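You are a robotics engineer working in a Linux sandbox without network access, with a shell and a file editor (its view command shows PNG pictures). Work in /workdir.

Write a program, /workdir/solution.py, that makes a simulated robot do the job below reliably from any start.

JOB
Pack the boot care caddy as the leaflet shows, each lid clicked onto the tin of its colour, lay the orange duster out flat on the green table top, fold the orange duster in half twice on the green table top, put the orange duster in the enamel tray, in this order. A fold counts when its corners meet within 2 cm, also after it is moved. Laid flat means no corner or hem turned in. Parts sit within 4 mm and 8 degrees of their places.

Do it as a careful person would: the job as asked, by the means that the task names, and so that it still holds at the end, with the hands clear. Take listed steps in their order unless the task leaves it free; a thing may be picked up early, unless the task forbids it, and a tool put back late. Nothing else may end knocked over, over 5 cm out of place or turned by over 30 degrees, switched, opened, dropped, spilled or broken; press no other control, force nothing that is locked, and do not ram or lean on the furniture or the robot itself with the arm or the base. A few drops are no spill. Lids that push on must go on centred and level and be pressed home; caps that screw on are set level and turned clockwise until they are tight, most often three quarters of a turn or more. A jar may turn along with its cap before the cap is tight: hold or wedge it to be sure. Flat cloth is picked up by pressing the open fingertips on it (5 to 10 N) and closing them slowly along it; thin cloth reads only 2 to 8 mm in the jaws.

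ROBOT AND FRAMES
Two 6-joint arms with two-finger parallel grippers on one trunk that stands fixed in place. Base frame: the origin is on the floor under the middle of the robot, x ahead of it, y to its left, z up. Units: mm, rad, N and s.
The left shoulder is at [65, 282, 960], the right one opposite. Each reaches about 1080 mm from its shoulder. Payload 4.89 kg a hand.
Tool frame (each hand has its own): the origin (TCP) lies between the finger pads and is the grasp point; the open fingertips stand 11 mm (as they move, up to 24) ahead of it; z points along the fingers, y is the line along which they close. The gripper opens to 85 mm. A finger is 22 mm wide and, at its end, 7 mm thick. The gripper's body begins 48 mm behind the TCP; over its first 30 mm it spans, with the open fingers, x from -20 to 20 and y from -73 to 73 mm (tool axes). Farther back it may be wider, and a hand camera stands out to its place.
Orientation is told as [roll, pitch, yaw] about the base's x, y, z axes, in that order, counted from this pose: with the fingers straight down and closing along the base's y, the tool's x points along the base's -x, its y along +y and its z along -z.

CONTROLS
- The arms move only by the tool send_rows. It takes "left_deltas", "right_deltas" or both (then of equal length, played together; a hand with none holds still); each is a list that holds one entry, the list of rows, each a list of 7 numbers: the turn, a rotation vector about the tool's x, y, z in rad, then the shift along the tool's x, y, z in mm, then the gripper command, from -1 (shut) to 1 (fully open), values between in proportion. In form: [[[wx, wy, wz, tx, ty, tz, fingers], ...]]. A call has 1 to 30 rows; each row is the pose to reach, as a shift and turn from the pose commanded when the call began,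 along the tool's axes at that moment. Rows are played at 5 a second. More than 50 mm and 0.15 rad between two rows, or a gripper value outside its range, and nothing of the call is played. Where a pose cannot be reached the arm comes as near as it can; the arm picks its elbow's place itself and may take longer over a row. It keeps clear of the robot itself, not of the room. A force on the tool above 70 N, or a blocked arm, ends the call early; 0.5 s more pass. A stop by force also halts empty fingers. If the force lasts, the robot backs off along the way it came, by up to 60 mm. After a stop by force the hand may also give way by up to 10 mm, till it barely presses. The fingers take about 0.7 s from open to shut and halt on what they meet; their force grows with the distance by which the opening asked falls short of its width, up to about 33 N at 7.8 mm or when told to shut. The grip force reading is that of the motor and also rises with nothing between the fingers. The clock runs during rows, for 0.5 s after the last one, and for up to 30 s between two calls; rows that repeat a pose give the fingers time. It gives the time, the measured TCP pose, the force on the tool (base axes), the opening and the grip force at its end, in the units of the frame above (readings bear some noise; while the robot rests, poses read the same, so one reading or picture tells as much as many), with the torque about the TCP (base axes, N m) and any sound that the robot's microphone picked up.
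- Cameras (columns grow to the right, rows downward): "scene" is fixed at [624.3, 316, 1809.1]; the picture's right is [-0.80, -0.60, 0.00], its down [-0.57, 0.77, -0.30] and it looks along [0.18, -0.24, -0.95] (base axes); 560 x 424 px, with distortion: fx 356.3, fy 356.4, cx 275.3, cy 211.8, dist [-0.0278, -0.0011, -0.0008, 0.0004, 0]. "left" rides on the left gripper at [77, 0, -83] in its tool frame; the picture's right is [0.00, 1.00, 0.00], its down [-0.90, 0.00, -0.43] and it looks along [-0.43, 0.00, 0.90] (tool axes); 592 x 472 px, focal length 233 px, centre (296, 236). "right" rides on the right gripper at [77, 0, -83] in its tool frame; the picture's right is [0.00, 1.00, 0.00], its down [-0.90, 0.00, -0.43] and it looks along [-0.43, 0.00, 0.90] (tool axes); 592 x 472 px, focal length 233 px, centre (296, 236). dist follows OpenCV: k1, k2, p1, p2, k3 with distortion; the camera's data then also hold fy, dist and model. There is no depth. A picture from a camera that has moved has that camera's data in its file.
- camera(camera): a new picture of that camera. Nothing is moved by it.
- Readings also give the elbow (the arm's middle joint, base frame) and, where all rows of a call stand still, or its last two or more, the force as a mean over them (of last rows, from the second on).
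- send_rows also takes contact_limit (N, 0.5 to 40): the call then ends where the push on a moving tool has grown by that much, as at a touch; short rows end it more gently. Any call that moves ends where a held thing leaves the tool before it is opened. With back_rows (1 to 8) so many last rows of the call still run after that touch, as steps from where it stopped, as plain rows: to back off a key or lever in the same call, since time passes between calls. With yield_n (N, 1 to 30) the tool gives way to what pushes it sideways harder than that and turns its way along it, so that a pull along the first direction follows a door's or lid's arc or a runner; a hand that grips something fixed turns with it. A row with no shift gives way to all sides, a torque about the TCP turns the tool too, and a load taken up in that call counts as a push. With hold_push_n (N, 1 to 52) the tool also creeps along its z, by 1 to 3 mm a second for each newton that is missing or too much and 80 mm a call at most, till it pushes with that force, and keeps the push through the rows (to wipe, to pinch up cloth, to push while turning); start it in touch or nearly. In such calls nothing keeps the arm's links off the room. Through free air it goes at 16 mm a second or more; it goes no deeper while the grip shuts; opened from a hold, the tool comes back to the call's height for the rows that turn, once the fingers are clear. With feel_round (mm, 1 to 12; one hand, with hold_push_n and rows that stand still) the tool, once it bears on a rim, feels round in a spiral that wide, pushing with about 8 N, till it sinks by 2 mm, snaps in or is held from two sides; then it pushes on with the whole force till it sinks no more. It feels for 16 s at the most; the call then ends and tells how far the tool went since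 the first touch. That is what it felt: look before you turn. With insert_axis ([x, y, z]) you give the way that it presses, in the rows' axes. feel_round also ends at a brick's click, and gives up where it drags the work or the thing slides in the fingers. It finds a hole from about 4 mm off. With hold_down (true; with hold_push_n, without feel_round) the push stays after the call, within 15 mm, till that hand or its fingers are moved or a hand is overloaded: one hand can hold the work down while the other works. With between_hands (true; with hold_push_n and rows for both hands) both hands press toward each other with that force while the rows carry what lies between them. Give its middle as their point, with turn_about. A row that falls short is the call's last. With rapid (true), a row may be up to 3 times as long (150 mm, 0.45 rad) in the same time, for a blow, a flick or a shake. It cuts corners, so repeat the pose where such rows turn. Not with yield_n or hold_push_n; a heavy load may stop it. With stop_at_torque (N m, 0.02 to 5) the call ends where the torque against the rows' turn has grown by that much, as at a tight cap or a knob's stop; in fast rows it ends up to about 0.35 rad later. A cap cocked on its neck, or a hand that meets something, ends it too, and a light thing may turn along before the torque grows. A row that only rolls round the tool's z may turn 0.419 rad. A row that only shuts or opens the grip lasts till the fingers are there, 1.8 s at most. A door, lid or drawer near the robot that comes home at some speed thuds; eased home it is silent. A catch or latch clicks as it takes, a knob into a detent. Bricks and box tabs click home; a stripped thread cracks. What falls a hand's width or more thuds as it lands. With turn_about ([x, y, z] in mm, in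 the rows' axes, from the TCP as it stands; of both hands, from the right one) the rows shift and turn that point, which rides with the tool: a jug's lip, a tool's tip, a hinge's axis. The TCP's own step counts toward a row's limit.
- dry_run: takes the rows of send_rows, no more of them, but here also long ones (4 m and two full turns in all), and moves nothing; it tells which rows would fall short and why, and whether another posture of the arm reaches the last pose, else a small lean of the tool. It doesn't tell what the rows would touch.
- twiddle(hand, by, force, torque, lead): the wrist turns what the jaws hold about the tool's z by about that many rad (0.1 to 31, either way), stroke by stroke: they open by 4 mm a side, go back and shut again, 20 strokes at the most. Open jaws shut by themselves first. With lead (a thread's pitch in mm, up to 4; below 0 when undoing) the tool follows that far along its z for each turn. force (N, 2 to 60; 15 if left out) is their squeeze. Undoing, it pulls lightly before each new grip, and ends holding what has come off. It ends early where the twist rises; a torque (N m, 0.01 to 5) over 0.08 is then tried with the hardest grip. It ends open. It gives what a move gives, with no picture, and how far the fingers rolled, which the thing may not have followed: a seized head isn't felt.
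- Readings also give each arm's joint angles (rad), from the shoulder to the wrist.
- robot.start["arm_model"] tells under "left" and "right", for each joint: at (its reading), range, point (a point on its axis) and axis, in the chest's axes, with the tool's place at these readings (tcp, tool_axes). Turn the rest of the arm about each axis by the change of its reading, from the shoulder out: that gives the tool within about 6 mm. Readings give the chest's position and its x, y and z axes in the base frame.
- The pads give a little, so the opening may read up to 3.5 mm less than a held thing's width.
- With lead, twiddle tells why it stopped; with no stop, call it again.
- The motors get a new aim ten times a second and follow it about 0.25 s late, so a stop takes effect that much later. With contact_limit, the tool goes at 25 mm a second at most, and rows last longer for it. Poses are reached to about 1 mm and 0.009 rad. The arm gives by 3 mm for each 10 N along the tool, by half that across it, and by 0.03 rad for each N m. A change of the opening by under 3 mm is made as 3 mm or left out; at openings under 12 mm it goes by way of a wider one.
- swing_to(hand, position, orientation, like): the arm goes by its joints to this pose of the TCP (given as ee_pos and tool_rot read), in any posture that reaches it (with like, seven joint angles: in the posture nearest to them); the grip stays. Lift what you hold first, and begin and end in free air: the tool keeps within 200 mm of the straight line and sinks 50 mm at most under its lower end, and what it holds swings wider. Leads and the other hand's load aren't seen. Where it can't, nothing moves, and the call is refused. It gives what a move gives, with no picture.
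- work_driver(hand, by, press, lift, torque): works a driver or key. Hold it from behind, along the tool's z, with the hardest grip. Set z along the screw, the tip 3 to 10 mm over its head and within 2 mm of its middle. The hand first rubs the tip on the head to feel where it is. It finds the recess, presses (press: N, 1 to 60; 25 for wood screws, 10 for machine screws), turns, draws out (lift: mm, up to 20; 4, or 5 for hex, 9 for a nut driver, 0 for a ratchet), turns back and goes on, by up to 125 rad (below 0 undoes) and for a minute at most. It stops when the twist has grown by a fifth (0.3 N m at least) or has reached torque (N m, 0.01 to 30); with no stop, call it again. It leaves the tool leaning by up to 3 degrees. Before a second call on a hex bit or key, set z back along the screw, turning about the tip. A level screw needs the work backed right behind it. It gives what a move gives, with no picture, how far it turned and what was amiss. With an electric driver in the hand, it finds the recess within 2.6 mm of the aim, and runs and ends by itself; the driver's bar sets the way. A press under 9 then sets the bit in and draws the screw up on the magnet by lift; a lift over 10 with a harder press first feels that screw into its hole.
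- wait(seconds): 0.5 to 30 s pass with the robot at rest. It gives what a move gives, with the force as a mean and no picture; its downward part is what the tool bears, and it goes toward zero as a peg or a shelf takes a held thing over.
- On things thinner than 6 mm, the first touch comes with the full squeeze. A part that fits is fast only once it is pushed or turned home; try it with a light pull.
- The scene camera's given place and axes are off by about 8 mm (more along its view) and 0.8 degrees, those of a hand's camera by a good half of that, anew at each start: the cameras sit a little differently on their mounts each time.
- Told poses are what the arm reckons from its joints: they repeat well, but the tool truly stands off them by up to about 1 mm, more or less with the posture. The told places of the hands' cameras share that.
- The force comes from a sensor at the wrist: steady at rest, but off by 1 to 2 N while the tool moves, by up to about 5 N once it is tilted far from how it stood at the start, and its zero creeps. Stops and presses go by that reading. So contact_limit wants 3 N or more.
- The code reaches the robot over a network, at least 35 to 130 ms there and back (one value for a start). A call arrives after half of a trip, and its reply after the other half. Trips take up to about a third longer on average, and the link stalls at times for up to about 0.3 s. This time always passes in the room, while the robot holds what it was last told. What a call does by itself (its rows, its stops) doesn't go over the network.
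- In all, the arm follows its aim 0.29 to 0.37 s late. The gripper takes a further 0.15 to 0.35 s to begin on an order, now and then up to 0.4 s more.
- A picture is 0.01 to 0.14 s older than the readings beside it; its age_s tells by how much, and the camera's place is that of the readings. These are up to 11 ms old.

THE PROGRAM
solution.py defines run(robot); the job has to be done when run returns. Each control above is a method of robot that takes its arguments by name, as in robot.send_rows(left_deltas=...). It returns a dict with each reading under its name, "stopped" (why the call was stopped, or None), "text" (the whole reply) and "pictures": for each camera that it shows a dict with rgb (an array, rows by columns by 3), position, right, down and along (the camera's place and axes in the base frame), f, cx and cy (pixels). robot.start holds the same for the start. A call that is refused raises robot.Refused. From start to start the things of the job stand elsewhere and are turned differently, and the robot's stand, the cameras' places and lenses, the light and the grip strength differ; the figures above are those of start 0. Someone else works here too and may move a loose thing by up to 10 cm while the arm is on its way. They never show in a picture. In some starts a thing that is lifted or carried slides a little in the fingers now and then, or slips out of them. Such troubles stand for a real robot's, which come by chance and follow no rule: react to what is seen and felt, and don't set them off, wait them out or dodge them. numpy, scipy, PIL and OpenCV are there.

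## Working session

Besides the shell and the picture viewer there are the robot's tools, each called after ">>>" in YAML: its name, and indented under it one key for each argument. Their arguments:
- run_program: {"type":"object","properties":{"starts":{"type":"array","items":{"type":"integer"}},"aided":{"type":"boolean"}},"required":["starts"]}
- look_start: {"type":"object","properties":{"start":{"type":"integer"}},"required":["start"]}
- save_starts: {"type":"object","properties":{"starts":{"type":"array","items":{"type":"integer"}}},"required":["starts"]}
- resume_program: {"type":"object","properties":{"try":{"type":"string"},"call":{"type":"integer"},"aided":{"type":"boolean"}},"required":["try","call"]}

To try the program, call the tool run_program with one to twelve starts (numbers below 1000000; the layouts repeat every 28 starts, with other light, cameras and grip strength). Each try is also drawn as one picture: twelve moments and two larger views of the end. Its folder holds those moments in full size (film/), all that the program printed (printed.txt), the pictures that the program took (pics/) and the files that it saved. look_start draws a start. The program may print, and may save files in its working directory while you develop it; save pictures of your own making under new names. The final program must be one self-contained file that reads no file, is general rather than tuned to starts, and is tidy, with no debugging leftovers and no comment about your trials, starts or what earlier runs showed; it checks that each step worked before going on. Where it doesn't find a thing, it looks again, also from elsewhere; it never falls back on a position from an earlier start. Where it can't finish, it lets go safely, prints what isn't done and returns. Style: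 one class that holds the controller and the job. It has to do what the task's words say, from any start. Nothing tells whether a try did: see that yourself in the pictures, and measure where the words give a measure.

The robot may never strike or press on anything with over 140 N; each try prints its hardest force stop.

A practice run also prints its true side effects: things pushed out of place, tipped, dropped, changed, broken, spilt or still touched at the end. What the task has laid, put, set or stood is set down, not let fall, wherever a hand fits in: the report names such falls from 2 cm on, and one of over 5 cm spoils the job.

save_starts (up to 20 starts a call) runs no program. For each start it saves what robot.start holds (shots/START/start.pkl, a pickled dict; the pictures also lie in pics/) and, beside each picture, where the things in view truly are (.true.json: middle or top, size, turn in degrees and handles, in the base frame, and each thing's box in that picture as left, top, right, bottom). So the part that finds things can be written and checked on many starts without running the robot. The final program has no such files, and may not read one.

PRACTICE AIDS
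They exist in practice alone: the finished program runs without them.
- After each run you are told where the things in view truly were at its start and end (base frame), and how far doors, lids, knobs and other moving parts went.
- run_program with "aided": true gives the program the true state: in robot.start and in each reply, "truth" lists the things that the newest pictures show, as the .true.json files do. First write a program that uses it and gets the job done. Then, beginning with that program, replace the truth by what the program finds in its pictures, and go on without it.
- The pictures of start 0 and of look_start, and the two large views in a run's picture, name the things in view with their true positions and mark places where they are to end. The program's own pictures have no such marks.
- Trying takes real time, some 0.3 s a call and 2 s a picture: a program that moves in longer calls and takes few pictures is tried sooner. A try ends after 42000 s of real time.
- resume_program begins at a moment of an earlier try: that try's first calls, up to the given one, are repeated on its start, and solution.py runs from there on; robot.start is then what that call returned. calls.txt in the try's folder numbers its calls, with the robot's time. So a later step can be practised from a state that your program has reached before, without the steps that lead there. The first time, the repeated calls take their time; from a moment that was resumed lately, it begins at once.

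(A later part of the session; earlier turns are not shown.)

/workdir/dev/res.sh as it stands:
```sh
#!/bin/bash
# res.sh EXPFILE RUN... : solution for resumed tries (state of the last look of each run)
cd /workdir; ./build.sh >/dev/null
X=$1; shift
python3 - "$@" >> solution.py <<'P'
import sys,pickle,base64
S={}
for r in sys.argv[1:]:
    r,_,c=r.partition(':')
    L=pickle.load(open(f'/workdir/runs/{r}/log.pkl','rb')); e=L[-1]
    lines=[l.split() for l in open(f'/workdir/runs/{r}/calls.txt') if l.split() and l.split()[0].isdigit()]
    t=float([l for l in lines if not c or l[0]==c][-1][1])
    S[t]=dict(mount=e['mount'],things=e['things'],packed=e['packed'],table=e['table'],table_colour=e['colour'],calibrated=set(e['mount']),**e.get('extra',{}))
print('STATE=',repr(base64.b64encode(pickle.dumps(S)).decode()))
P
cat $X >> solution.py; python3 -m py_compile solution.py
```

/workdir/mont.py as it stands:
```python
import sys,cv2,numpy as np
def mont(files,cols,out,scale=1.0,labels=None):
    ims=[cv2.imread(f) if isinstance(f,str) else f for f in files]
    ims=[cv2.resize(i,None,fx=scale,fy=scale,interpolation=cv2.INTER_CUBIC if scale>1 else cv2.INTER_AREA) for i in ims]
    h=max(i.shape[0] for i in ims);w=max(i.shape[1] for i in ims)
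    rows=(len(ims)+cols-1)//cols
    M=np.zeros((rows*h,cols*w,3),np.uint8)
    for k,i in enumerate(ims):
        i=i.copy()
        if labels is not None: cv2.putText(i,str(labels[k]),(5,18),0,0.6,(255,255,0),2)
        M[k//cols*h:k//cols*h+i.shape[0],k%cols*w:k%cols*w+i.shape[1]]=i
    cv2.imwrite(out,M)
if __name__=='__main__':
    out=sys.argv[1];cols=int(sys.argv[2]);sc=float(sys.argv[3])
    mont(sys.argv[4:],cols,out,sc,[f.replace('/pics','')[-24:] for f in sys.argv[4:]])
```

```bash
cd /workdir; cat src/b_motion.py; cat src/z_debug.py; cat src/y_run.py
```

```text
    def __init__(self, robot):
        self.robot = robot
        self.state = dict(robot.start)
        self.opening = {hand: 85.0 for hand in SIDE}
        self.table_colour, self.mount, self.calibrated = {}, {}, set()
        self.heard = []
        self.things, self.packed = {}, []
        self.table = None
        self.packer = "left"
        self.pinched = {}
        self.largest, self.tried = 0.0, []
        self.ground = self.bench = self.duster = self.crease = None
        self.lifts = itertools.count()

    # ---------------------------------------------------------------- moving

    def pose(self, hand):
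        axes = Rotation.from_euler("xyz", self.state[hand + "_tool_rot"]).as_matrix() @ DOWNWARD
        return np.array(self.state[hand + "_ee_pos"], float), axes

    def width(self, hand):
        return float(np.clip(self.state[hand + "_width"], 0, 85))

    def force(self, hand):
        return np.array(self.state[hand + "_contact_force"], float)

    def shoulder(self, hand):
        return np.array(self.state["chest position"]) + (60, 420 * SIDE[hand], 0)

    def posture(self, hand, pose):
        """The stretch from shoulder to wrist, the arm's heading and the wrist's roll and bend for a tool pose."""
        position, axes = pose
        x, y, z = position - 242 * axes[:, 2] - self.shoulder(hand)
        radius = np.sqrt(max(x * x + y * y - 133.5 ** 2, 1))
        bearing = np.arctan2(y, x) + SIDE[hand] * np.arctan2(133.5, radius)
        cos, sin = np.cos(bearing), np.sin(bearing)
        link = axes.T @ (-sin, cos, 0)
        link = np.array([-link[1], link[0], 0]) / max(np.hypot(link[0], link[1]), 1e-6)
        offset = 100 * axes @ link
        out = offset[0] * cos + offset[1] * sin
        reach = np.hypot(radius - out, z - offset[2])
        forearm = np.arccos(np.clip((reach ** 2 + 392 ** 2 - 425 ** 2) / (2 * 392 * reach), -1, 1))
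        bend = np.arctan2(radius - out, z - offset[2]) + forearm + np.arctan2(offset[2], out)
        return reach, bearing, np.arctan2(link[1], -link[0]), bend

    def reaches(self, hand, pose, margin=0):
        reach, _, roll, bend = self.posture(hand, pose)
        return 170 < reach < 811 - margin and abs(roll) < 2.75 and bend < 4.68

    def limbs(self, hand, pose):
        """Balls that cover the forearm, wrist and hand at a tool pose, as centres and radii."""
        position, axes = pose
        bearing = spin(self.posture(hand, pose)[1])
        inward = -SIDE[hand] * bearing[:, 1]
        link = unit(np.cross(axes[:, 2], bearing[:, 1])) * np.sign(-axes[2, 2])
        third = position - 242 * axes[:, 2]
        second = third - 100 * link
        first = second - 127 * inward
        span = first - self.shoulder(hand)
        length = min(np.linalg.norm(span), 816)
        along = (length ** 2 + 425 ** 2 - 392 ** 2) / (2 * length)
        elbow = (self.shoulder(hand) + along * unit(span)
                 + np.sqrt(max(425 ** 2 - along ** 2, 0)) * np.cross(unit(span), bearing[:, 1]))
        pieces = [(elbow, first, 46), (first - 20 * inward, second, 48), (second - 20 * link, third, 48),
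                  (third - 20 * axes[:, 2], position - 80 * axes[:, 2], 48),
                  (position + axes @ (0, -35, -40), position + axes @ (0, 35, -40), 25),
                  (position + axes @ (40, 0, -110), position + axes @ LENS, 32)]
        return (np.concatenate([np.linspace(a, b, 8) for a, b, _ in pieces]),
                np.repeat([radius for *_, radius in pieces], 8))

    def gap(self, poses):
        """The room between the two arms at these tool poses."""
        (left, left_radii), (right, right_radii) = (self.limbs(hand, poses[hand]) for hand in SIDE)
        return (np.linalg.norm(left[:, None] - right, axis=-1) - left_radii[:, None] - right_radii).min()

    def path(self, hand, start, goal, step=45.0):
        """Poses from start to goal, turning the way round that the wrist allows."""
        (lean0, yaw0), (lean1, yaw1) = split(start[1]), split(goal[1])
        (bearing0, roll0), (bearing1, roll1) = self.posture(hand, start)[1:3], self.posture(hand, goal)[1:3]
        likely = wrap(bearing1 - bearing0) - (roll1 - roll0)
        swing = likely + wrap(yaw1 - yaw0 - likely)
        count = int(max(np.linalg.norm(goal[0] - start[0]) / step,
                        np.hypot(swing, np.linalg.norm(lean1 - lean0)) / 0.135)) + 1
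        poses = []
        for share in np.arange(1, count + 1) / count:
            position = start[0] + share * (goal[0] - start[0])
            axes = turn(lean0 + share * (lean1 - lean0)) @ tool_axes(yaw0 + share * swing)
            poses.append((position, axes))
        return poses

    def within_reach(self, hand, pose):
        """The pose, drawn toward the shoulder as far as the arm needs."""
        inward = unit((self.shoulder(hand) - pose[0]) * (1, 1, 0))
        for _ in range(3):
            pose = pose[0] + inward * max(self.posture(hand, pose)[0] - 812, 0), pose[1]
        return pose

    def play(self, tracks, **options):
        """Plays each hand's list of (position, axes, opening); tells why it stopped early, if it did."""
        count = max(map(len, tracks.values()))
        tracks = {hand: track + track[-1:] * (count - len(track)) for hand, track in tracks.items()}
        origins = {hand: self.pose(hand) for hand in SIDE}
        gaps = [self.gap({**origins, **{hand: track[row][:2] for hand, track in tracks.items()}}) for row in range(count)]
        if min(gaps) < min(12, self.gap(origins) - 3):
            raise RuntimeError("the arms would meet")
        for first in range(0, count, 30):
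            deltas = {}
            for hand, track in tracks.items():
                rows, (origin, frame) = track[first:first + 30], origins[hand]
                deltas[hand + "_deltas"] = [[[*Rotation.from_matrix(frame.T @ axes).as_rotvec().tolist(),
                                              *((position - origin) @ frame).tolist(), 2 * opening / 85 - 1]
                                             for position, axes, opening in rows]]
                origins[hand], self.opening[hand] = rows[-1][:2], rows[-1][2]
            self.state.update(self.robot.send_rows(**deltas, **options))
            self.heard += [line for line in self.state["text"].splitlines() if line.startswith("heard")]
            if self.state["stopped"]:
                break
        return self.state["stopped"]

    def route(self, hand, goals, step=45.0):
        poses = [self.pose(hand)]
        for goal in goals:
            poses += self.path(hand, poses[-1], goal, step)
        rows = poses[:1]
        for pose in poses[1:]:
            rows += self.path(hand, rows[-1], self.within_reach(hand, pose), 49.0)
        return rows[1:]

    def move(self, hand, *goals, opening=None, step=45.0, settle=0, **options):
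        opening = self.opening[hand] if opening is None else float(opening)
        track = [(*pose, opening) for pose in self.route(hand, goals, step)]
        return self.play({hand: track + track[-1:] * settle}, **options)

    def grip(self, hand, opening, rows=2):
        return self.play({hand: [(*self.pose(hand), float(opening))] * rows})

    def travel(self, hand, goal, height, **options):
        """Goes to a pose with the TCP no lower than height while it moves sideways."""
        here = self.pose(hand)
        goals = [raised(here, height - here[0][2])] if here[0][2] < height - 2 else []
        goals += [raised(goal, height - goal[0][2])] if goal[0][2] < height - 2 else []
        return self.move(hand, *goals, goal, **options)

    def press(self, hand, force, rows, **options):
        """Pushes straight down with this force."""
        position, axes = self.pose(hand)
        return self.play({hand: [(position, axes, self.opening[hand])] * rows},
                         hold_push_n=force, insert_axis=(-UP @ axes).tolist(), **options)

    def park(self, hand):
        """Takes a hand out of the way, high up in front of its own shoulder."""
        place = at(self.shoulder(hand) + (400, 0, 0), TABLE + 290)
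        if np.linalg.norm(self.pose(hand)[0] - place) > 20:
            self.travel(hand, (place, tool_axes(0)), TABLE + 160)

    def room(self, pose, opening, things):
        """How much room the hand has at a pose, from these things and from the leaflets behind the table."""
        hulls = hand_hulls(opening)
        local = np.concatenate([((hull[:, None] + hull) / 2)[np.triu_indices(len(hull))] for hull in hulls] + [[LENS]])
        points = pose[0] + local @ pose[1].T
        girth = np.where(np.arange(len(points)) == len(points) - 1, 30, 0)
        gaps = [self.table.back - 35 + 0.25 * (points[:, 2] - TABLE) - points @ self.table.axes[:, 1]]
        gaps += [distance_to(shape_of(name), (points - position) @ axes) for name, (position, axes) in things.items()
                 if np.linalg.norm(position[:2] - pose[0][:2]) < 130 + SIZE[shape_of(name)][0]]
        return (np.min(gaps, 0) - girth).min()



import time, pickle, traceback
np.set_printoptions(precision=1, suppress=True, linewidth=200)
NAMES={'boot care caddy':'wooden caddy','black polish tin':'black tin','red polish tin':'red tin','green polish tin':'green tin','black tin lid':'black lid','red tin lid':'red lid','green tin lid':'green lid','black shoe brush':'black brush','yellow shoe brush':'yellow brush','leather oil bottle':'oil bottle'}
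TRUTH={}; LOG=[]; T0=time.time()
def dprint(*a,**k):
    with open('dbg.txt','a') as f: print(*a,file=f)
class Spy:
    def __init__(s,r):
        s.r=r; s.start=r.start; s.Refused=r.Refused; s.n=0; s.take(r.start)
    def take(s,o):
        t=o.get('truth') or []
        for x in (t if isinstance(t,list) else t['things']): TRUTH[NAMES.get(x['name'],x['name'])]=dict(x,call=s.n)
        s.t=o.get('time_s',getattr(s,'t',0))
    def __getattr__(s,k):
        def f(**kw):
            s.n+=1; o=getattr(s.r,k)(**kw); s.take(o)
            extra=[l for l in o['text'].split('\n') if l and 'joints allow' not in l and 'force on the tool changed' not in l and not l.startswith(('left_','right_','chest','time_s','truth')) ] if k!='camera' else []
            if extra: dprint(f'   [{s.n} t={s.t}]',' | '.join(extra)[:330],flush=True)
            return o
        return f
def _P(self,*a): dprint(f'{self.robot.n:3} t={self.robot.t:.0f} r={time.time()-T0:.0f}',*a,flush=True)
def _err(name,pose):
    t=TRUTH.get(name)
    if not t: return ''
    c=pose[0]+pose[1][:,2]*SIZE[shape_of(name)][2]/2
    y=np.degrees(wrap(2*(heading(pose[1][:,0])-np.radians(t['yaw'])))/2) if shape_of(name) in('caddy','brush') else 0
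    return f"err {c-t['centre']} yaw {y:.1f} tilt {np.degrees(np.arccos(min(pose[1][2,2],1))):.1f}/{t['tilt']} @{t['call']}"
def dbg(self,tag,name,*a):
    h=self.packer; _P(self,tag,name,*a,'F',self.force(h),'w',self.width(h))
def dbg_hand(self,name,view,firm,fit,exp):
    R=self.pose(self.packer)[1]
    _P(self,' inhand',name,*[f and f'e {f.error:.2f} s {f.support:.2f} d {(f.pose[0]-exp[0])@R} {np.degrees(Rotation.from_matrix(f.pose[1]@exp[1].T).as_rotvec()@R[:,1]):.1f} |' for f in(firm,fit)],'exp',_err(name,exp))
def dbg_sits(self,name,view,f,others):
    s=self.seat(name)
    _P(self,' SITS',name,f and f'e {f.error:.2f} s {f.support:.2f} shown {f.shown:.2f} col {self.colour_match(view,name,f.pose,others):.2f} d {f.pose[0]-s[0]}',_err(name,s))
def dbg_caddy(self,view,fit):
    _P(self,' caddy',fit and (f'sup {fit.support:.2f} shown {fit.shown:.2f}',_err(CADDY,fit.pose)))
def dbg_plan(self,name,p):
    _P(self,'TOOK',name,p and f'pitch {np.degrees(np.arcsin(p.hold[1][0,2])):.0f} hold {p.hold[0]} room {p.take.room:.1f} {p.put.room:.1f} roll {np.degrees(p.put.roll):.1f} w {self.width(self.packer)}',name in self.things and _err(name,self.things[name]))
def dbg_survey(self):
    _P(self,'mount',{h:m*[1,1,1,1e3,1e3,1e3] for h,m in self.mount.items()},self.table and (self.table.axes[:,1]*100,self.table.low,self.table.high))
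    for n in [CADDY,*SEATS]: dprint('    ',n,_err(n,self.things[n]) if n in self.things else 'MISSING')
for f in (dbg_sits,dbg,dbg_hand,dbg_caddy,dbg_plan,dbg_survey): setattr(Job,f.__name__,f)
Job.P=_P
_look=Job.look
def look(self,c):
    v=_look(self,c)
    for e in LOG: e['extra'].pop('ground',None)
    LOG.append(dict(call=self.robot.n,camera=c,hands=v.hands,mount=dict(self.mount),things=dict(self.things),packed=list(self.packed),table=self.table,truth={k:x for k,x in TRUTH.items()},colour=dict(self.table_colour),extra=dict(bench=self.bench,duster=self.duster,crease=self.crease,ground=self.ground,pinched=dict(self.pinched))))
    pickle.dump(LOG,open('log.pkl','wb')); return v
Job.look=look
import base64
def DT():
    d=TRUTH.get('orange duster',{}); return np.array(d.get('own_corners',np.zeros((4,3))),float)
def dbg2(self,tag):
    _P(self,tag,*[f'{h} tip {self.tip(h)} F {self.force(h)} w {self.width(h)} |' for h in SIDE if self.opening[h]<60])
def dbg_cloth(self,seen,droop=None):
    d=TRUTH.get('orange duster',{})
    _P(self,'CLOTH',seen and f'area {seen.area:.0f} centre {seen.centre} cut {seen.cut}','open',d.get('lies_open'),'top',d.get('top_z'),DT().astype(int).tolist(),'@',d.get('call'))
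    if seen is None: return
    c=np.round(seen.centre); c[0]-=40*(droop is not None); pl=self.grid(c,220,1)
    im=np.ascontiguousarray(self.plan_view(seen.view,pl,TABLE+2,np.asarray(seen.view.lens['rgb']))[0][::-1,::-1,::-1])
    px=lambda p:(int(220-(p[1]-c[1])),int(220-(p[0]-c[0])))
    for q in seen.rim[::4]: cv2.circle(im,px(q),0,(255,255,0),-1)
    for k,q in enumerate(DT()): cv2.circle(im,px(q),3,(255,0,0),1); cv2.putText(im,f'{k}:{q[2]-740:.0f}',px(q+(0,-5,0)),0,.4,(255,0,0),1)
    cv2.putText(im,f"{self.robot.n} c{c.astype(int)} A{seen.area/900:.0f} open {d.get('lies_open')} top {d.get('top_z',0)-740:.0f}",(3,432),0,.45,(0,0,0),1)
    self.last=(im,px,f'cloth_{self.robot.n:03}.png'); cv2.imwrite(self.last[2],im)
def dbg_raw(self,*hands):
    if not RAW: return
    for h in hands:
        v=self.look(h); im=np.ascontiguousarray(np.asarray(v.lens['rgb'])[:,:,::-1]).copy()
        for k,q in enumerate(DT()): cv2.circle(im,tuple(self.project(v,q).round().astype(int).tolist()),3,(255,0,0),1)
        im=cv2.resize(im[110:470,116:476],(440,440),interpolation=cv2.INTER_CUBIC)[::-1,::-1].copy()
        cv2.imwrite(f'near_{self.robot.n:03}.png',cv2.putText(im,h,(3,432),0,.6,(0,255,255),1))
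    self.dbg_cloth(None)
RAW=False; Job.dbg_raw=dbg_raw
def dbg_tray(self,f):
    t=TRUTH.get('enamel tray',{}); _P(self,'TRAY',f and f'{f.error:.2f} {f.support:.2f} {f.shown:.2f} {f.pose[0]} {np.degrees(heading(f.pose[1][:,0])):.0f}',t.get('centre'),t.get('yaw'))
BUDGET=1000
def dbg_round(self,done):
    c=DT(); D=np.linalg.norm(c[:,None]-c,axis=-1); d=TRUTH.get('orange duster',{})
    _P(self,'ROUND done',done,'open',d.get('lies_open'),'top',d.get('top_z',740)-740,'pairs',np.sort(D[np.triu_indices(4,1)]).round())
    if done<4 and self.robot.t>BUDGET+300*(done>0): raise SystemError('budget')
Job.dbg_round=dbg_round
def dbg_hang(self):
    if HANG: self.look('scene'); self.dbg2('hang'); self.dbg_cloth(None)
HANG=False
Job.dbg_tray=dbg_tray; Job.dbg_hang=dbg_hang
def dbg_spots(self,spots,best):
    _P(self,'stance',best and {h:(round(np.degrees(wrap(w.yaw))),round(np.degrees(w.pitch))) for h,w in best[1].items()},best and round(best[0]))
    if not hasattr(self,"last"): return
    im,px,name=self.last
    for h,(p,u,*_) in spots.items():
        cv2.arrowedLine(im,px(p-23*u),px(p+23*u),(0,0,255) if h=='right' else (0,160,0),2)
    cv2.imwrite(name,im)
Job.dbg_spots=dbg_spots
Job.dbg2=dbg2; Job.dbg_cloth=dbg_cloth
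def run(robot):
    try:
        j=Job(Spy(robot))
        if robot.start['time_s']>1:
            states=pickle.loads(base64.b64decode(STATE))
            e=states[min(states,key=lambda t:abs(t-robot.start['time_s']))] if len(states)>1 else list(states.values())[0]
            for k,v in e.items(): setattr(j,k,v)
            for h in SIDE: j.opening[h]=0. if j.width(h)<12 else j.width(h)
            experiment(j)
        elif 'fresh' in globals(): fresh(j)
        else: j.run()
    except Exception: print(traceback.format_exc()[-700:])

    # ---------------------------------------------------------------- the job

    def run(self):
        steps = ["pack the caddy", "lay the duster flat", "fold it once", "fold it again", "put it in the tray"]
        done = 0
        try:
            if self.survey() and self.pack():
                done = 1 + self.finish_duster()
            self.put_down()
            for hand in SIDE:
                self.park(hand)
        except (RuntimeError, self.robot.Refused) as trouble:
            print("Stopped:", trouble)
        print("Not done: " + ", ".join(steps[done:]) if steps[done:] else "The job is done.")


def run(robot):
    Job(robot).run()
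```

```bash
cd /workdir; for s in 196 197 201 203 205 207; do echo "=== $s"; grep -E "TROUBLE|SMOOTH|ROUND|pinched " runs/058_start$s/dbg.txt | sed -E 's/ r=[0-9]+//; s/tip \[[^]]*\] F \[[^]]*\]//g; s/pairs.*//; s/\[.finish_duster., //' | cut -c1-140 | uniq -f2 -c | sed 's/^ *1 //' ; done
```

```text
=== 196
166 t=277 ROUND done 0 open 0.28 top 82.0 
175 t=297 pinched left  w 0.0 | right  w 4.1 |
188 t=334 pinched left  w 3.1 | right  w 3.7 |
199 t=358 TROUBLE the arms would meet 25 'flatten', 'take_hem', 'pinch_trailing', 'pinch', 'play']
204 t=369 ROUND done 0 open 0.33 top 45.0 
209 t=381 pinched left  w 4.1 | right  w 48.3 |
220 t=408 pinched left  w 3.7 | right  w 2.7 |
232 t=438 pinched left  w 2.7 | right  w 2.4 |
241 t=463 ROUND done 0 open 0.72 top 36.0 
241 t=463 SMOOTH comb 85 swing 5 [ 16.  -30.2]
263 t=515 ROUND done 0 open 0.78 top 30.0 
263 t=515 SMOOTH comb 105 swing -15 [ 23.6 -64.6]
273 t=533 ROUND done 0 open 0.78 top 25.0 
273 t=533 SMOOTH comb 92 swing -2 [ 4.5 -3.7]
291 t=572 ROUND done 0 open 0.93 top 17.0 
291 t=572 SMOOTH wipe -180 swing 0 [16.  -4.3]
306 t=601 ROUND done 0 open 0.98 top 16.0 
306 t=601 SMOOTH wipe 90 swing 89 [ 2. -5.]
320 t=626 ROUND done 1 open 0.97 top 16.0 
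326 t=646 pinched left  w 2.7 | right  w 2.0 |
335 t=668 ROUND done 2 open 0.5 top 18.0 
341 t=688 pinched right  w 9.5 |
350 t=711 ROUND done 0 open 0.27 top 57.0 
355 t=722 pinched left  w 3.7 | right  w 25.8 |
366 t=748 pinched left  w 3.7 | right  w 0.0 |
374 t=772 pinched left  w 3.7 | right  w 3.1 |
386 t=802 pinched left  w 4.1 | right  w 3.1 |
393 t=819 TROUBLE the arms would meet 31 'flatten', 'take_hem', 'pinch_trailing', 'pinch', 'touch_down', 'sweep', 'play']
400 t=831 ROUND done 0 open 0.36 top 34.0 
405 t=841 pinched left  w 4.4 |
416 t=868 pinched left  w 2.7 | right  w 3.7 |
428 t=896 pinched left  w 3.7 | right  w 3.7 |
440 t=925 pinched left  w 3.1 | right  w 3.1 |
447 t=941 TROUBLE the arms would meet 31 'flatten', 'take_hem', 'pinch_trailing', 'pinch', 'touch_down', 'sweep', 'play']
454 t=952 ROUND done 0 open 0.23 top 64.0 
460 t=972 pinched right  w 5.1 |
470 t=998 TROUBLE the arms would meet 23 'flatten', 'take_hem', 'pinch_trailing', 'pinch', 'play']
475 t=1008 ROUND done 0 open 0.28 top 41.0 
=== 197
166 t=284 ROUND done 0 open 0.27 top 79.0 
175 t=306 pinched left  w 0.0 | right  w 6.8 |
188 t=343 pinched left  w 2.8 | right  w 3.5 |
      2 200 t=372 pinched left  w 2.8 | right  w 2.0 |
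223 t=431 ROUND done 0 open 0.71 top 28.0 
223 t=431 SMOOTH comb -83 swing -7 [ 2.1 -2.5]
247 t=488 ROUND done 0 open 0.81 top 22.0 
247 t=488 SMOOTH wipe -176 swing -4 [53.3  0.1]
257 t=512 ROUND done 0 open 0.87 top 19.0 
257 t=512 SMOOTH wipe -1 swing -180 [-32.9  -2.2]
269 t=538 ROUND done 0 open 0.87 top 19.0 
269 t=538 SMOOTH comb -96 swing 6 [-1.9  0.3]
295 t=596 ROUND done 1 open 0.98 top 19.0 
311 t=619 ROUND done 1 open 0.98 top 21.0 
317 t=635 pinched left  w 2.0 | right  w 2.0 |
326 t=656 ROUND done 2 open 0.5 top 19.0 
332 t=678 pinched right  w 7.5 |
341 t=702 ROUND done 0 open 0.26 top 30.0 
347 t=718 pinched right  w 10.8 |
358 t=747 pinched left  w 4.8 | right  w 10.5 |
369 t=772 TROUBLE the arms would meet 25 'flatten', 'take_hem', 'pinch_trailing', 'pinch', 'play']
374 t=784 ROUND done 0 open 0.45 top 29.0 
380 t=807 pinched right  w 6.5 |
381 t=808 TROUBLE the duster is not in the fingers 18 'flatten', 'take_hem', 'lift_heap', 'carry', 'check_grip']
386 t=820 ROUND done 0 open 0.43 top 29.0 
392 t=836 pinched right  w 3.5 |
403 t=864 pinched left  w 3.2 | right  w 3.2 |
415 t=892 pinched left  w 3.2 | right  w 5.2 |
427 t=920 pinched left  w 2.8 | right  w 2.8 |
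439 t=949 pinched left  w 2.5 | right  w 0.0 |
447 t=973 pinched left  w 2.5 | right  w 3.2 |
450 t=982 TROUBLE the duster is not in the fingers 18 'flatten', 'spread', 'carry', 'check_grip']
459 t=1005 ROUND done 0 open 0.26 top 45.0 
=== 201
172 t=298 ROUND done 0 open 0.26 top 60.0 
181 t=320 pinched left  w 0.0 | right  w 4.8 |
194 t=357 pinched left  w 3.1 | right  w 3.6 |
206 t=387 pinched left  w 3.1 | right  w 3.1 |
213 t=405 TROUBLE the hands cannot get at the duster 23 'flatten', 'take_hem', 'pinch_trailing', 'pinch', 'touch_down']
218 t=415 ROUND done 0 open 0.25 top 39.0 
223 t=429 pinched left  w 1.9 | right  w 40.1 |
234 t=457 pinched left  w 1.9 | right  w 3.1 |
246 t=485 pinched left  w 0.0 | right  w 3.1 |
      2 254 t=505 pinched left  w 2.4 | right  w 3.1 |
275 t=562 ROUND done 0 open 0.4 top 44.0 
280 t=573 pinched left  w 5.3 | right  w 40.1 |
291 t=600 pinched left  w 5.3 | right  w 2.9 |
303 t=629 pinched left  w 2.9 | right  w 2.9 |
311 t=651 TROUBLE the arms would meet 31 'flatten', 'take_hem', 'pinch_trailing', 'pinch', 'touch_down', 'sweep', 'play']
312 t=654 TROUBLE the arms would meet 18 'put_down', 'let_go', 'rise', 'play']
317 t=663 ROUND done 0 open 0.52 top 32.0 
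322 t=674 pinched left  w 5.3 | right  w 48.5 |
333 t=702 pinched left  w 4.8 | right  w 1.9 |
345 t=731 pinched left  w 2.4 | right  w 1.2 |
347 t=737 TROUBLE the duster is not in the fingers 19 'flatten', 'spread', 'hang', 'carry', 'check_grip']
356 t=757 ROUND done 0 open 0.2 top 64.0 
361 t=771 pinched left  w 3.6 | right  w 40.1 |
372 t=799 pinched left  w 3.6 | right  w 0.0 |
380 t=816 pinched left  w 3.6 | right  w 2.9 |
392 t=845 pinched left  w 2.9 | right  w 2.9 |
399 t=863 TROUBLE the arms would meet 31 'flatten', 'take_hem', 'pinch_trailing', 'pinch', 'touch_down', 'sweep', 'play']
406 t=874 ROUND done 0 open 0.52 top 34.0 
411 t=887 pinched left  w 1.7 |
422 t=914 pinched left  w 1.7 | right  w 11.3 |
434 t=944 pinched left  w 3.1 | right  w 7.7 |
441 t=961 TROUBLE the hands cannot get at the duster 23 'flatten', 'take_hem', 'pinch_trailing', 'pinch', 'touch_down']
448 t=974 ROUND done 0 open 0.33 top 28.0 
453 t=986 pinched left  w 3.1 |
464 t=1013 pinched left  w 3.1 | right  w 3.6 |
476 t=1045 pinched left  w 7.9 | right  w 3.6 |
483 t=1062 TROUBLE the arms would meet 31 'flatten', 'take_hem', 'pinch_trailing', 'pinch', 'touch_down', 'sweep', 'play']
490 t=1074 ROUND done 0 open 0.34 top 34.0 
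=== 203
190 t=331 ROUND done 0 open 0.23 top 77.0 
199 t=352 pinched left  w 0.0 | right  w 6.7 |
212 t=391 pinched left  w 3.2 | right  w 3.2 |
224 t=420 pinched left  w 2.9 | right  w 3.2 |
236 t=450 pinched left  w 2.3 | right  w 3.2 |
248 t=479 pinched left  w 2.3 | right  w 4.1 |
257 t=506 ROUND done 0 open 0.28 top 43.0 
263 t=522 pinched right  w 4.3 |
274 t=550 pinched left  w 2.9 | right  w 3.2 |
285 t=575 TROUBLE the arms would meet 25 'flatten', 'take_hem', 'pinch_trailing', 'pinch', 'play']
290 t=586 ROUND done 0 open 0.45 top 46.0 
296 t=608 pinched right  w 5.2 |
307 t=636 pinched left  w 2.0 | right  w 2.3 |
319 t=664 pinched left  w 1.2 | right  w 2.9 |
322 t=673 TROUBLE the duster is not in the fingers 18 'flatten', 'spread', 'carry', 'check_grip']
332 t=699 ROUND done 0 open 0.18 top 55.0 
337 t=711 pinched left  w 8.1 | right  w 40.3 |
348 t=739 pinched left  w 3.2 | right  w 3.5 |
360 t=769 pinched left  w 2.3 | right  w 3.2 |
367 t=786 TROUBLE the hands cannot get at the duster 23 'flatten', 'take_hem', 'pinch_trailing', 'pinch', 'touch_down']
372 t=796 ROUND done 0 open 0.32 top 44.0 
377 t=808 pinched left  w 7.5 |
388 t=834 pinched left  w 3.2 | right  w 1.7 |
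400 t=864 pinched left  w 4.3 | right  w 1.2 |
407 t=881 TROUBLE the arms would meet 31 'flatten', 'take_hem', 'pinch_trailing', 'pinch', 'touch_down', 'sweep', 'play']
414 t=893 ROUND done 0 open 0.24 top 50.0 
419 t=904 pinched left  w 6.4 |
430 t=931 pinched left  w 6.1 | right  w 4.9 |
442 t=961 pinched left  w 3.2 | right  w 4.3 |
454 t=989 pinched left  w 2.9 | right  w 3.2 |
466 t=1018 pinched left  w 3.5 | right  w 3.2 |
477 t=1049 ROUND done 0 open 0.29 top 48.0 
=== 205
166 t=284 ROUND done 0 open 0.28 top 72.0 
175 t=307 pinched left  w 0.0 | right  w 4.3 |
188 t=345 pinched left  w 2.3 | right  w 3.6 |
200 t=375 pinched left  w 2.3 | right  w 2.6 |
209 t=401 ROUND done 0 open 0.37 top 46.0 
214 t=413 pinched left  w 2.6 | right  w 40.3 |
225 t=441 pinched left  w 2.3 | right  w 2.3 |
237 t=471 pinched left  w 0.0 | right  w 2.3 |
245 t=489 pinched left  w 2.6 | right  w 2.3 |
256 t=514 ROUND done 0 open 0.74 top 42.0 
256 t=514 SMOOTH comb -89 swing -1 [ 9.7 44.4]
266 t=535 ROUND done 0 open 0.78 top 27.0 
266 t=535 SMOOTH comb -87 swing -3 [3.2 8.3]
292 t=595 ROUND done 0 open 0.86 top 24.0 
292 t=595 SMOOTH wipe 177 swing 4 [18.9 22.5]
304 t=621 ROUND done 0 open 0.97 top 12.0 
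304 t=621 SMOOTH wipe 86 swing 95 [ 2.1 -0.5]
314 t=644 ROUND done 0 open 0.96 top 12.0 
314 t=644 SMOOTH wipe 178 swing 2 [-5.5 -3.3]
327 t=670 ROUND done 1 open 0.99 top 11.0 
333 t=693 pinched left  w 2.0 | right  w 2.0 |
342 t=714 ROUND done 2 open 0.49 top 15.0 
348 t=731 pinched right  w 5.3 |
357 t=756 ROUND done 3 open 0.28 top 32.0 
373 t=792 ROUND done 3 open 0.28 top 29.0 
389 t=828 ROUND done 3 open 0.28 top 28.0 
405 t=863 ROUND done 0 open 0.29 top 31.0 
411 t=886 pinched right  w 6.9 |
417 t=905 TROUBLE the duster's corner is not to be seen 13 'flatten', 'take_hem', 'pinch_trailing']
422 t=915 ROUND done 0 open 0.17 top 39.0 
428 t=932 pinched right  w 5.9 |
438 t=959 TROUBLE the arms would meet 23 'flatten', 'take_hem', 'pinch_trailing', 'pinch', 'play']
445 t=974 ROUND done 0 open 0.29 top 49.0 
451 t=993 pinched right  w 9.2 |
462 t=1021 pinched left  w 2.6 | right  w 2.6 |
474 t=1050 pinched left  w 2.6 | right  w 2.3 |
483 t=1076 ROUND done 0 open 0.67 top 38.0 
=== 207
181 t=313 ROUND done 0 open 0.25 top 69.0 
190 t=335 pinched left  w 0.0 | right  w 4.6 |
191 t=338 TROUBLE the duster is not in the fingers 18 'flatten', 'take_hem', 'lift_heap', 'carry', 'check_grip']
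197 t=355 ROUND done 0 open 0.24 top 60.0 
206 t=377 pinched left  w 0.0 | right  w 7.2 |
219 t=414 pinched left  w 3.4 | right  w 6.1 |
231 t=443 pinched left  w 3.4 | right  w 1.9 |
243 t=472 pinched left  w 2.3 | right  w 1.9 |
252 t=498 ROUND done 0 open 0.62 top 39.0 
252 t=498 SMOOTH comb 114 swing -25 [ 73.5 -30. ]
262 t=517 ROUND done 0 open 0.61 top 37.0 
262 t=517 SMOOTH comb -92 swing 2 [14.1 74.7]
272 t=537 ROUND done 0 open 0.65 top 32.0 
272 t=537 SMOOTH comb -92 swing 2 [-7.6 13.4]
294 t=590 ROUND done 0 open 0.82 top 30.0 
294 t=590 SMOOTH wipe 88 swing 92 [ -4.4 -14.8]
304 t=612 ROUND done 0 open 0.83 top 28.0 
304 t=612 SMOOTH wipe 176 swing 3 [-4.6 -2.7]
319 t=640 ROUND done 1 open 0.97 top 18.0 
331 t=662 ROUND done 0 open 0.97 top 14.0 
331 t=662 SMOOTH wipe 91 swing 89 [ 1.8 -3.4]
341 t=685 ROUND done 0 open 0.93 top 23.0 
341 t=685 SMOOTH wipe 88 swing 92 [-1.6 -2.8]
351 t=709 ROUND done 0 open 0.81 top 28.0 
351 t=709 SMOOTH wipe 76 swing 104 [-19.5 -19.9]
361 t=733 ROUND done 0 open 0.84 top 20.0 
361 t=733 SMOOTH wipe -112 swing -68 [-17.3  36.5]
375 t=759 ROUND done 0 open 0.83 top 38.0 
375 t=759 SMOOTH comb 110 swing -20 [-14.7 -33.2]
401 t=821 ROUND done 0 open 0.92 top 14.0 
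401 t=821 SMOOTH wipe -160 swing -20 [-11.5 -31. ]
414 t=850 ROUND done 1 open 0.97 top 11.0 
420 t=868 pinched left  w 2.3 | right  w 1.9 |
429 t=891 ROUND done 2 open 0.51 top 15.0 
435 t=910 pinched right  w 4.2 |
      2 444 t=935 ROUND done 3 open 0.25 top 31.0 
472 t=998 pinched right  w 3.0 |
480 t=1015 ROUND done 4 open 0.25 top 32.0 
```

```bash
cd /workdir; for s in 196 197 205 207; do grep -E "ROUND done [1-4]" runs/058_start$s/dbg.txt | cut -c1-120; echo; done; R=runs/058_start; python3 mont.py v/a.png 4 0.85 ${R}196/cloth_320.png ${R}196/cloth_335.png ${R}196/cloth_350.png ${R}207/cloth_414.png ${R}197/cloth_311.png ${R}197/cloth_326.png ${R}197/cloth_341.png ${R}207/cloth_429.png ${R}205/cloth_327.png ${R}205/cloth_342.png ${R}205/cloth_357.png ${R}207/cloth_444.png
```

```text
320 t=626 r=2197 ROUND done 1 open 0.97 top 16.0 pairs [277. 282. 288. 293. 397. 410.]
335 t=668 r=2350 ROUND done 2 open 0.5 top 18.0 pairs [ 13.  26. 275. 284. 292. 302.]

295 t=596 r=2148 ROUND done 1 open 0.98 top 19.0 pairs [284. 286. 287. 291. 401. 411.]
311 t=619 r=2203 ROUND done 1 open 0.98 top 21.0 pairs [275. 284. 290. 292. 399. 408.]
326 t=656 r=2336 ROUND done 2 open 0.5 top 19.0 pairs [  6.  19. 287. 290. 293. 296.]

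327 t=670 r=2495 ROUND done 1 open 0.99 top 11.0 pairs [288. 289. 291. 293. 407. 414.]
342 t=714 r=2641 ROUND done 2 open 0.49 top 15.0 pairs [  3.   9. 291. 291. 296. 296.]
357 t=756 r=2840 ROUND done 3 open 0.28 top 32.0 pairs [ 9. 10. 15. 32. 39. 46.]
373 t=792 r=2924 ROUND done 3 open 0.28 top 29.0 pairs [ 6. 14. 17. 31. 35. 47.]
389 t=828 r=3004 ROUND done 3 open 0.28 top 28.0 pairs [ 5. 14. 16. 31. 35. 47.]

319 t=640 r=2170 ROUND done 1 open 0.97 top 18.0 pairs [272. 290. 292. 296. 404. 409.]
414 t=850 r=2814 ROUND done 1 open 0.97 top 11.0 pairs [281. 287. 291. 296. 407. 410.]
429 t=891 r=2991 ROUND done 2 open 0.51 top 15.0 pairs [ 14.  19. 281. 292. 293. 303.]
444 t=935 r=3179 ROUND done 3 open 0.25 top 31.0 pairs [ 5.  7.  9.  9. 13. 13.]
460 t=972 r=3274 ROUND done 3 open 0.25 top 31.0 pairs [ 5.  6.  8. 11. 13. 14.]
480 t=1015 r=3409 ROUND done 4 open 0.25 top 32.0 pairs [ 5.  6.  6. 18. 19. 21.]
```

View /workdir/v/a.png

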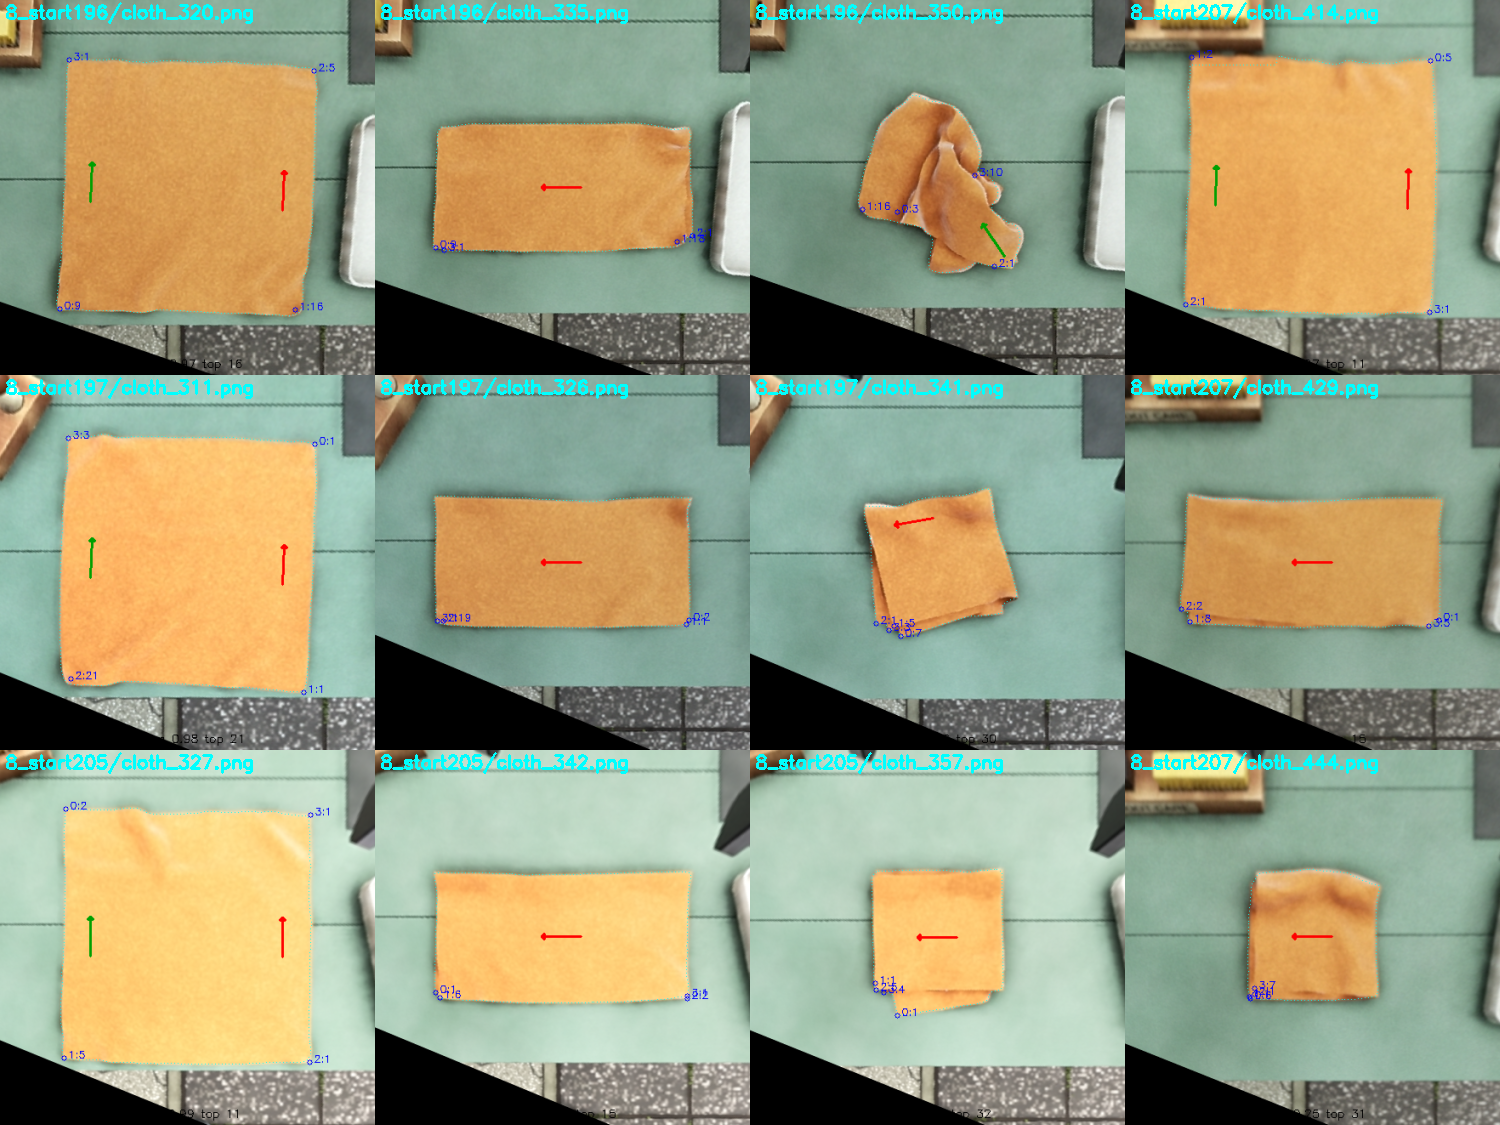

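```bash
cd /workdir; cat dev/x.sh dev/sh.sh; cat dev/st*.py | head -40; cat dev/fake.py; cat dev/x24.tmpl; cat dev/ed.py; ls dev; grep -m1 ROUND runs/058_start*/dbg.txt | cut -c1-70
```

```text
#!/bin/bash
# x.sh TEMPLATE RUN:call 'python assignments'
cd /workdir; (cat dev/lab2.py; echo "$3"; cat dev/$1.tmpl) > dev/cur.py; dev/res.sh dev/cur.py $2
#!/bin/bash
cd /workdir; dev/show.sh $1 "TRAY|stance|pressed|caddy|bench|'left': array|pushed|${2:-zzz}" ${3:-0.8} ${4:-4} | grep -v -E '^ +(File|~|self\.|return|raise|\^)' | sed -E 's/ r=[0-9]+//; s/area [0-9]+ centre \[[^]]*\] cut [A-Za-z]+//; s/ @ [0-9]+$//; s/, /,/g; s/ +/ /g; s/array//g'
from off import *
class Fake:
    class Refused(Exception): pass
    def __init__(s,e):
        s.p={h:e['hands'][h][:2] for h in SIDE}; s.w={h:85. for h in SIDE}; s.rows=0; s.calls=0; s.gap=1e9; s.reach=0; s.start=s.read()
    def read(s):
        o={'chest position':[0,0,960.],'text':'','stopped':None}
        for h in SIDE:
            o[h+'_ee_pos']=s.p[h][0]; o[h+'_tool_rot']=Rotation.from_matrix(s.p[h][1]@DOWNWARD).as_euler('xyz'); o[h+'_width']=max(s.w[h],2.2); o[h+'_contact_force']=[0,0,0]
        return o
    def send_rows(s,**k):
        s.calls+=1; tr={}
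        for h in SIDE:
            if h+'_deltas' not in k: continue
            P,A=s.p[h]; rows=k[h+'_deltas'][0]; tr[h]=[]
            for n,r in enumerate(rows):
                q=P+A@r[3:6],A@turn(r[:3])
                d,a=np.linalg.norm(q[0]-s.p[h][0]),Rotation.from_matrix(q[1].T@s.p[h][1]).magnitude()
                if d>50 or a>0.15: raise s.Refused(f'{h} row {n+1} {d:.0f} {a:.2f}')
                s.p[h]=q; s.w[h]=(r[6]+1)*42.5; tr[h].append(q)
                if not s.j.reaches(h,q,-3): s.bad.add((h,s.calls,round(s.j.posture(h,q)[0],-1),round(s.j.posture(h,q)[2],0)))
        s.rows+=len(rows)
        s.gap=min(s.gap,min(s.j.gap({**s.p,**{h:t[n] for h,t in tr.items()}}) for n in range(len(rows))))
        return s.read()
def ground(j):
    pl=j.grid((700,0),900,4); loc=pl@j.table.axes[:2,:2]
    bare=np.all((loc>j.table.low)&(loc<j.table.high),-1)
    for n in (CADDY,TRAY):
        p,a=j.things[n]; bare&=distance_to(shape_of(n),(np.dstack([pl,0*bare+TABLE+9])-p)@a)>0
    clear=bare|(loc[...,1]<j.table.low[1]+12)&(loc[...,1]>j.table.low[1]-200)
    j.ground=pl,*(4*(ndimage.distance_transform_edt(f)-ndimage.distance_transform_edt(~f)) for f in (bare,clear))
def rig(e,verbose=False):
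    j0,v=restore(e); f=Fake(e); j=Job(f); f.j=j; f.bad=set()
    for k in('mount','things','calibrated','packed','table','table_colour'): setattr(j,k,getattr(j0,k))
    j.bench=e['extra']['bench']; j.duster=e['extra']['duster']; ground(j)
    for n in('dbg2','dbg_cloth','dbg_spots','dbg_hang','dbg_round','dbg_raw','P'): setattr(j,n,lambda *a:None)
    if verbose: j.P=lambda *a:print('   ',*a)
    j.look=lambda c:v
    return j,f,v
def trial(name,j,f,fn):
    f.rows=f.calls=0; f.gap=1e9; f.bad=set(); t=time.time()
    try: fn(); r='ok'
    except (RuntimeError,Fake.Refused) as x:
        import traceback; r=f'FAIL {x} {[q.name for q in traceback.extract_tb(x.__traceback__)][2:]}'
    print(f'{name}: {r} time {f.rows*.2+f.calls*.65:.0f}s gap {f.gap:.0f} cpu {time.time()-t:.1f} {sorted(f.bad)[:4] or ""}')
def experiment(j):
    global ROUNDS
    j.pinched={}
    if j.ground is None:
        pl=j.grid((700,0),900,4); loc=pl@j.table.axes[:2,:2]
        bare=np.all((loc>j.table.low)&(loc<j.table.high),-1)&~((pl[...,0]>880)&(pl[...,1]<-140))
        for n in (CADDY,TRAY):
            p,a=j.things[n]; bare&=distance_to(shape_of(n),(np.dstack([pl,0*bare+TABLE+9])-p)@a)>0
        clear=bare|(loc[...,1]<j.table.low[1]+12)&(loc[...,1]>j.table.low[1]-200)
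        j.ground=pl,*(4*(ndimage.distance_transform_edt(f)-ndimage.distance_transform_edt(~f)) for f in (bare,clear))
    ROUNDS=NR
    j.P('DONE',j.finish_duster()); j.see_duster()
class Ed:
    def __init__(s,name): s.p=f'/workdir/src/{name}.py'; s.s=open(s.p).read()
    def swap(s,name,new):
        """replace method `name` (up to the next method / decorator / section)"""
        import re
        i=s.s.index('\n    def '+name+'(')+1
        m=re.compile(r'\n(    def |    @|    # -----)').search(s.s,i+10)
        k=m.start()+1 if m else len(s.s)
        s.s=s.s[:i]+(new.strip('\n')+'\n\n' if new.strip() else '')+s.s[k:]; return s
    def rep(s,a,b):
        assert a in s.s,a
        s.s=s.s.replace(a,b); return s
    def save(s): open(s.p,'w').write(s.s)
colstat.py
cur.py
e1.py
e2.py
e3.py
ed.py
f_cloth_v1.txt
f_cloth_v2.txt
f_cloth_v3.txt
fake.py
kin0.py
lab.py
lab2.py
nip.inc
off.py
res.sh
sh.sh
show.sh
stroke.inc
t1.py
t10.py
t11.py
t12.py
t13.py
t14.py
t15.py
t16.py
t17.py
t18.py
t19.py
t2.py
t20.py
t21.py
t22.py
t23.py
t24.py
t3.py
t4.py
t5.py
t6.py
t7.py
t8.py
t9.py
tidy.inc
tmp.tmpl
ut.py
x.sh
x1.py
x10.tmpl
x11.tmpl
x12.tmpl
x13.tmpl
x14.tmpl
x15.tmpl
x16.tmpl
x17.tmpl
x18.tmpl
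x19.tmpl
x2.py
x20.tmpl
x21.tmpl
x22.tmpl
x23.tmpl
x24.tmpl
x3.py
x4.py
x5.py
x6.py
x7.py
x8.py
x9.tmpl
xlib.py
runs/058_start196/dbg.txt:166 t=277 r=617 ROUND done 0 open 0.28 top 8
runs/058_start197/dbg.txt:166 t=284 r=633 ROUND done 0 open 0.27 top 7
runs/058_start201/dbg.txt:172 t=298 r=634 ROUND done 0 open 0.26 top 6
runs/058_start203/dbg.txt:190 t=331 r=699 ROUND done 0 open 0.23 top 7
runs/058_start205/dbg.txt:166 t=284 r=634 ROUND done 0 open 0.28 top 7
runs/058_start207/dbg.txt:181 t=313 r=652 ROUND done 0 open 0.25 top 6
runs/058_start212/dbg.txt:163 t=279 r=614 ROUND done 0 open 0.25 top 7
runs/058_start215/dbg.txt:195 t=320 r=728 ROUND done 0 open 0.27 top 7
runs/058_start219/dbg.txt:183 t=328 r=727 ROUND done 0 open 0.28 top 7
runs/058_start222/dbg.txt:178 t=296 r=634 ROUND done 0 open 0.26 top 6
runs/058_start223/dbg.txt:163 t=291 r=670 ROUND done 0 open 0.29 top 8cat: 'dev/st*.py': No such file or directory
```

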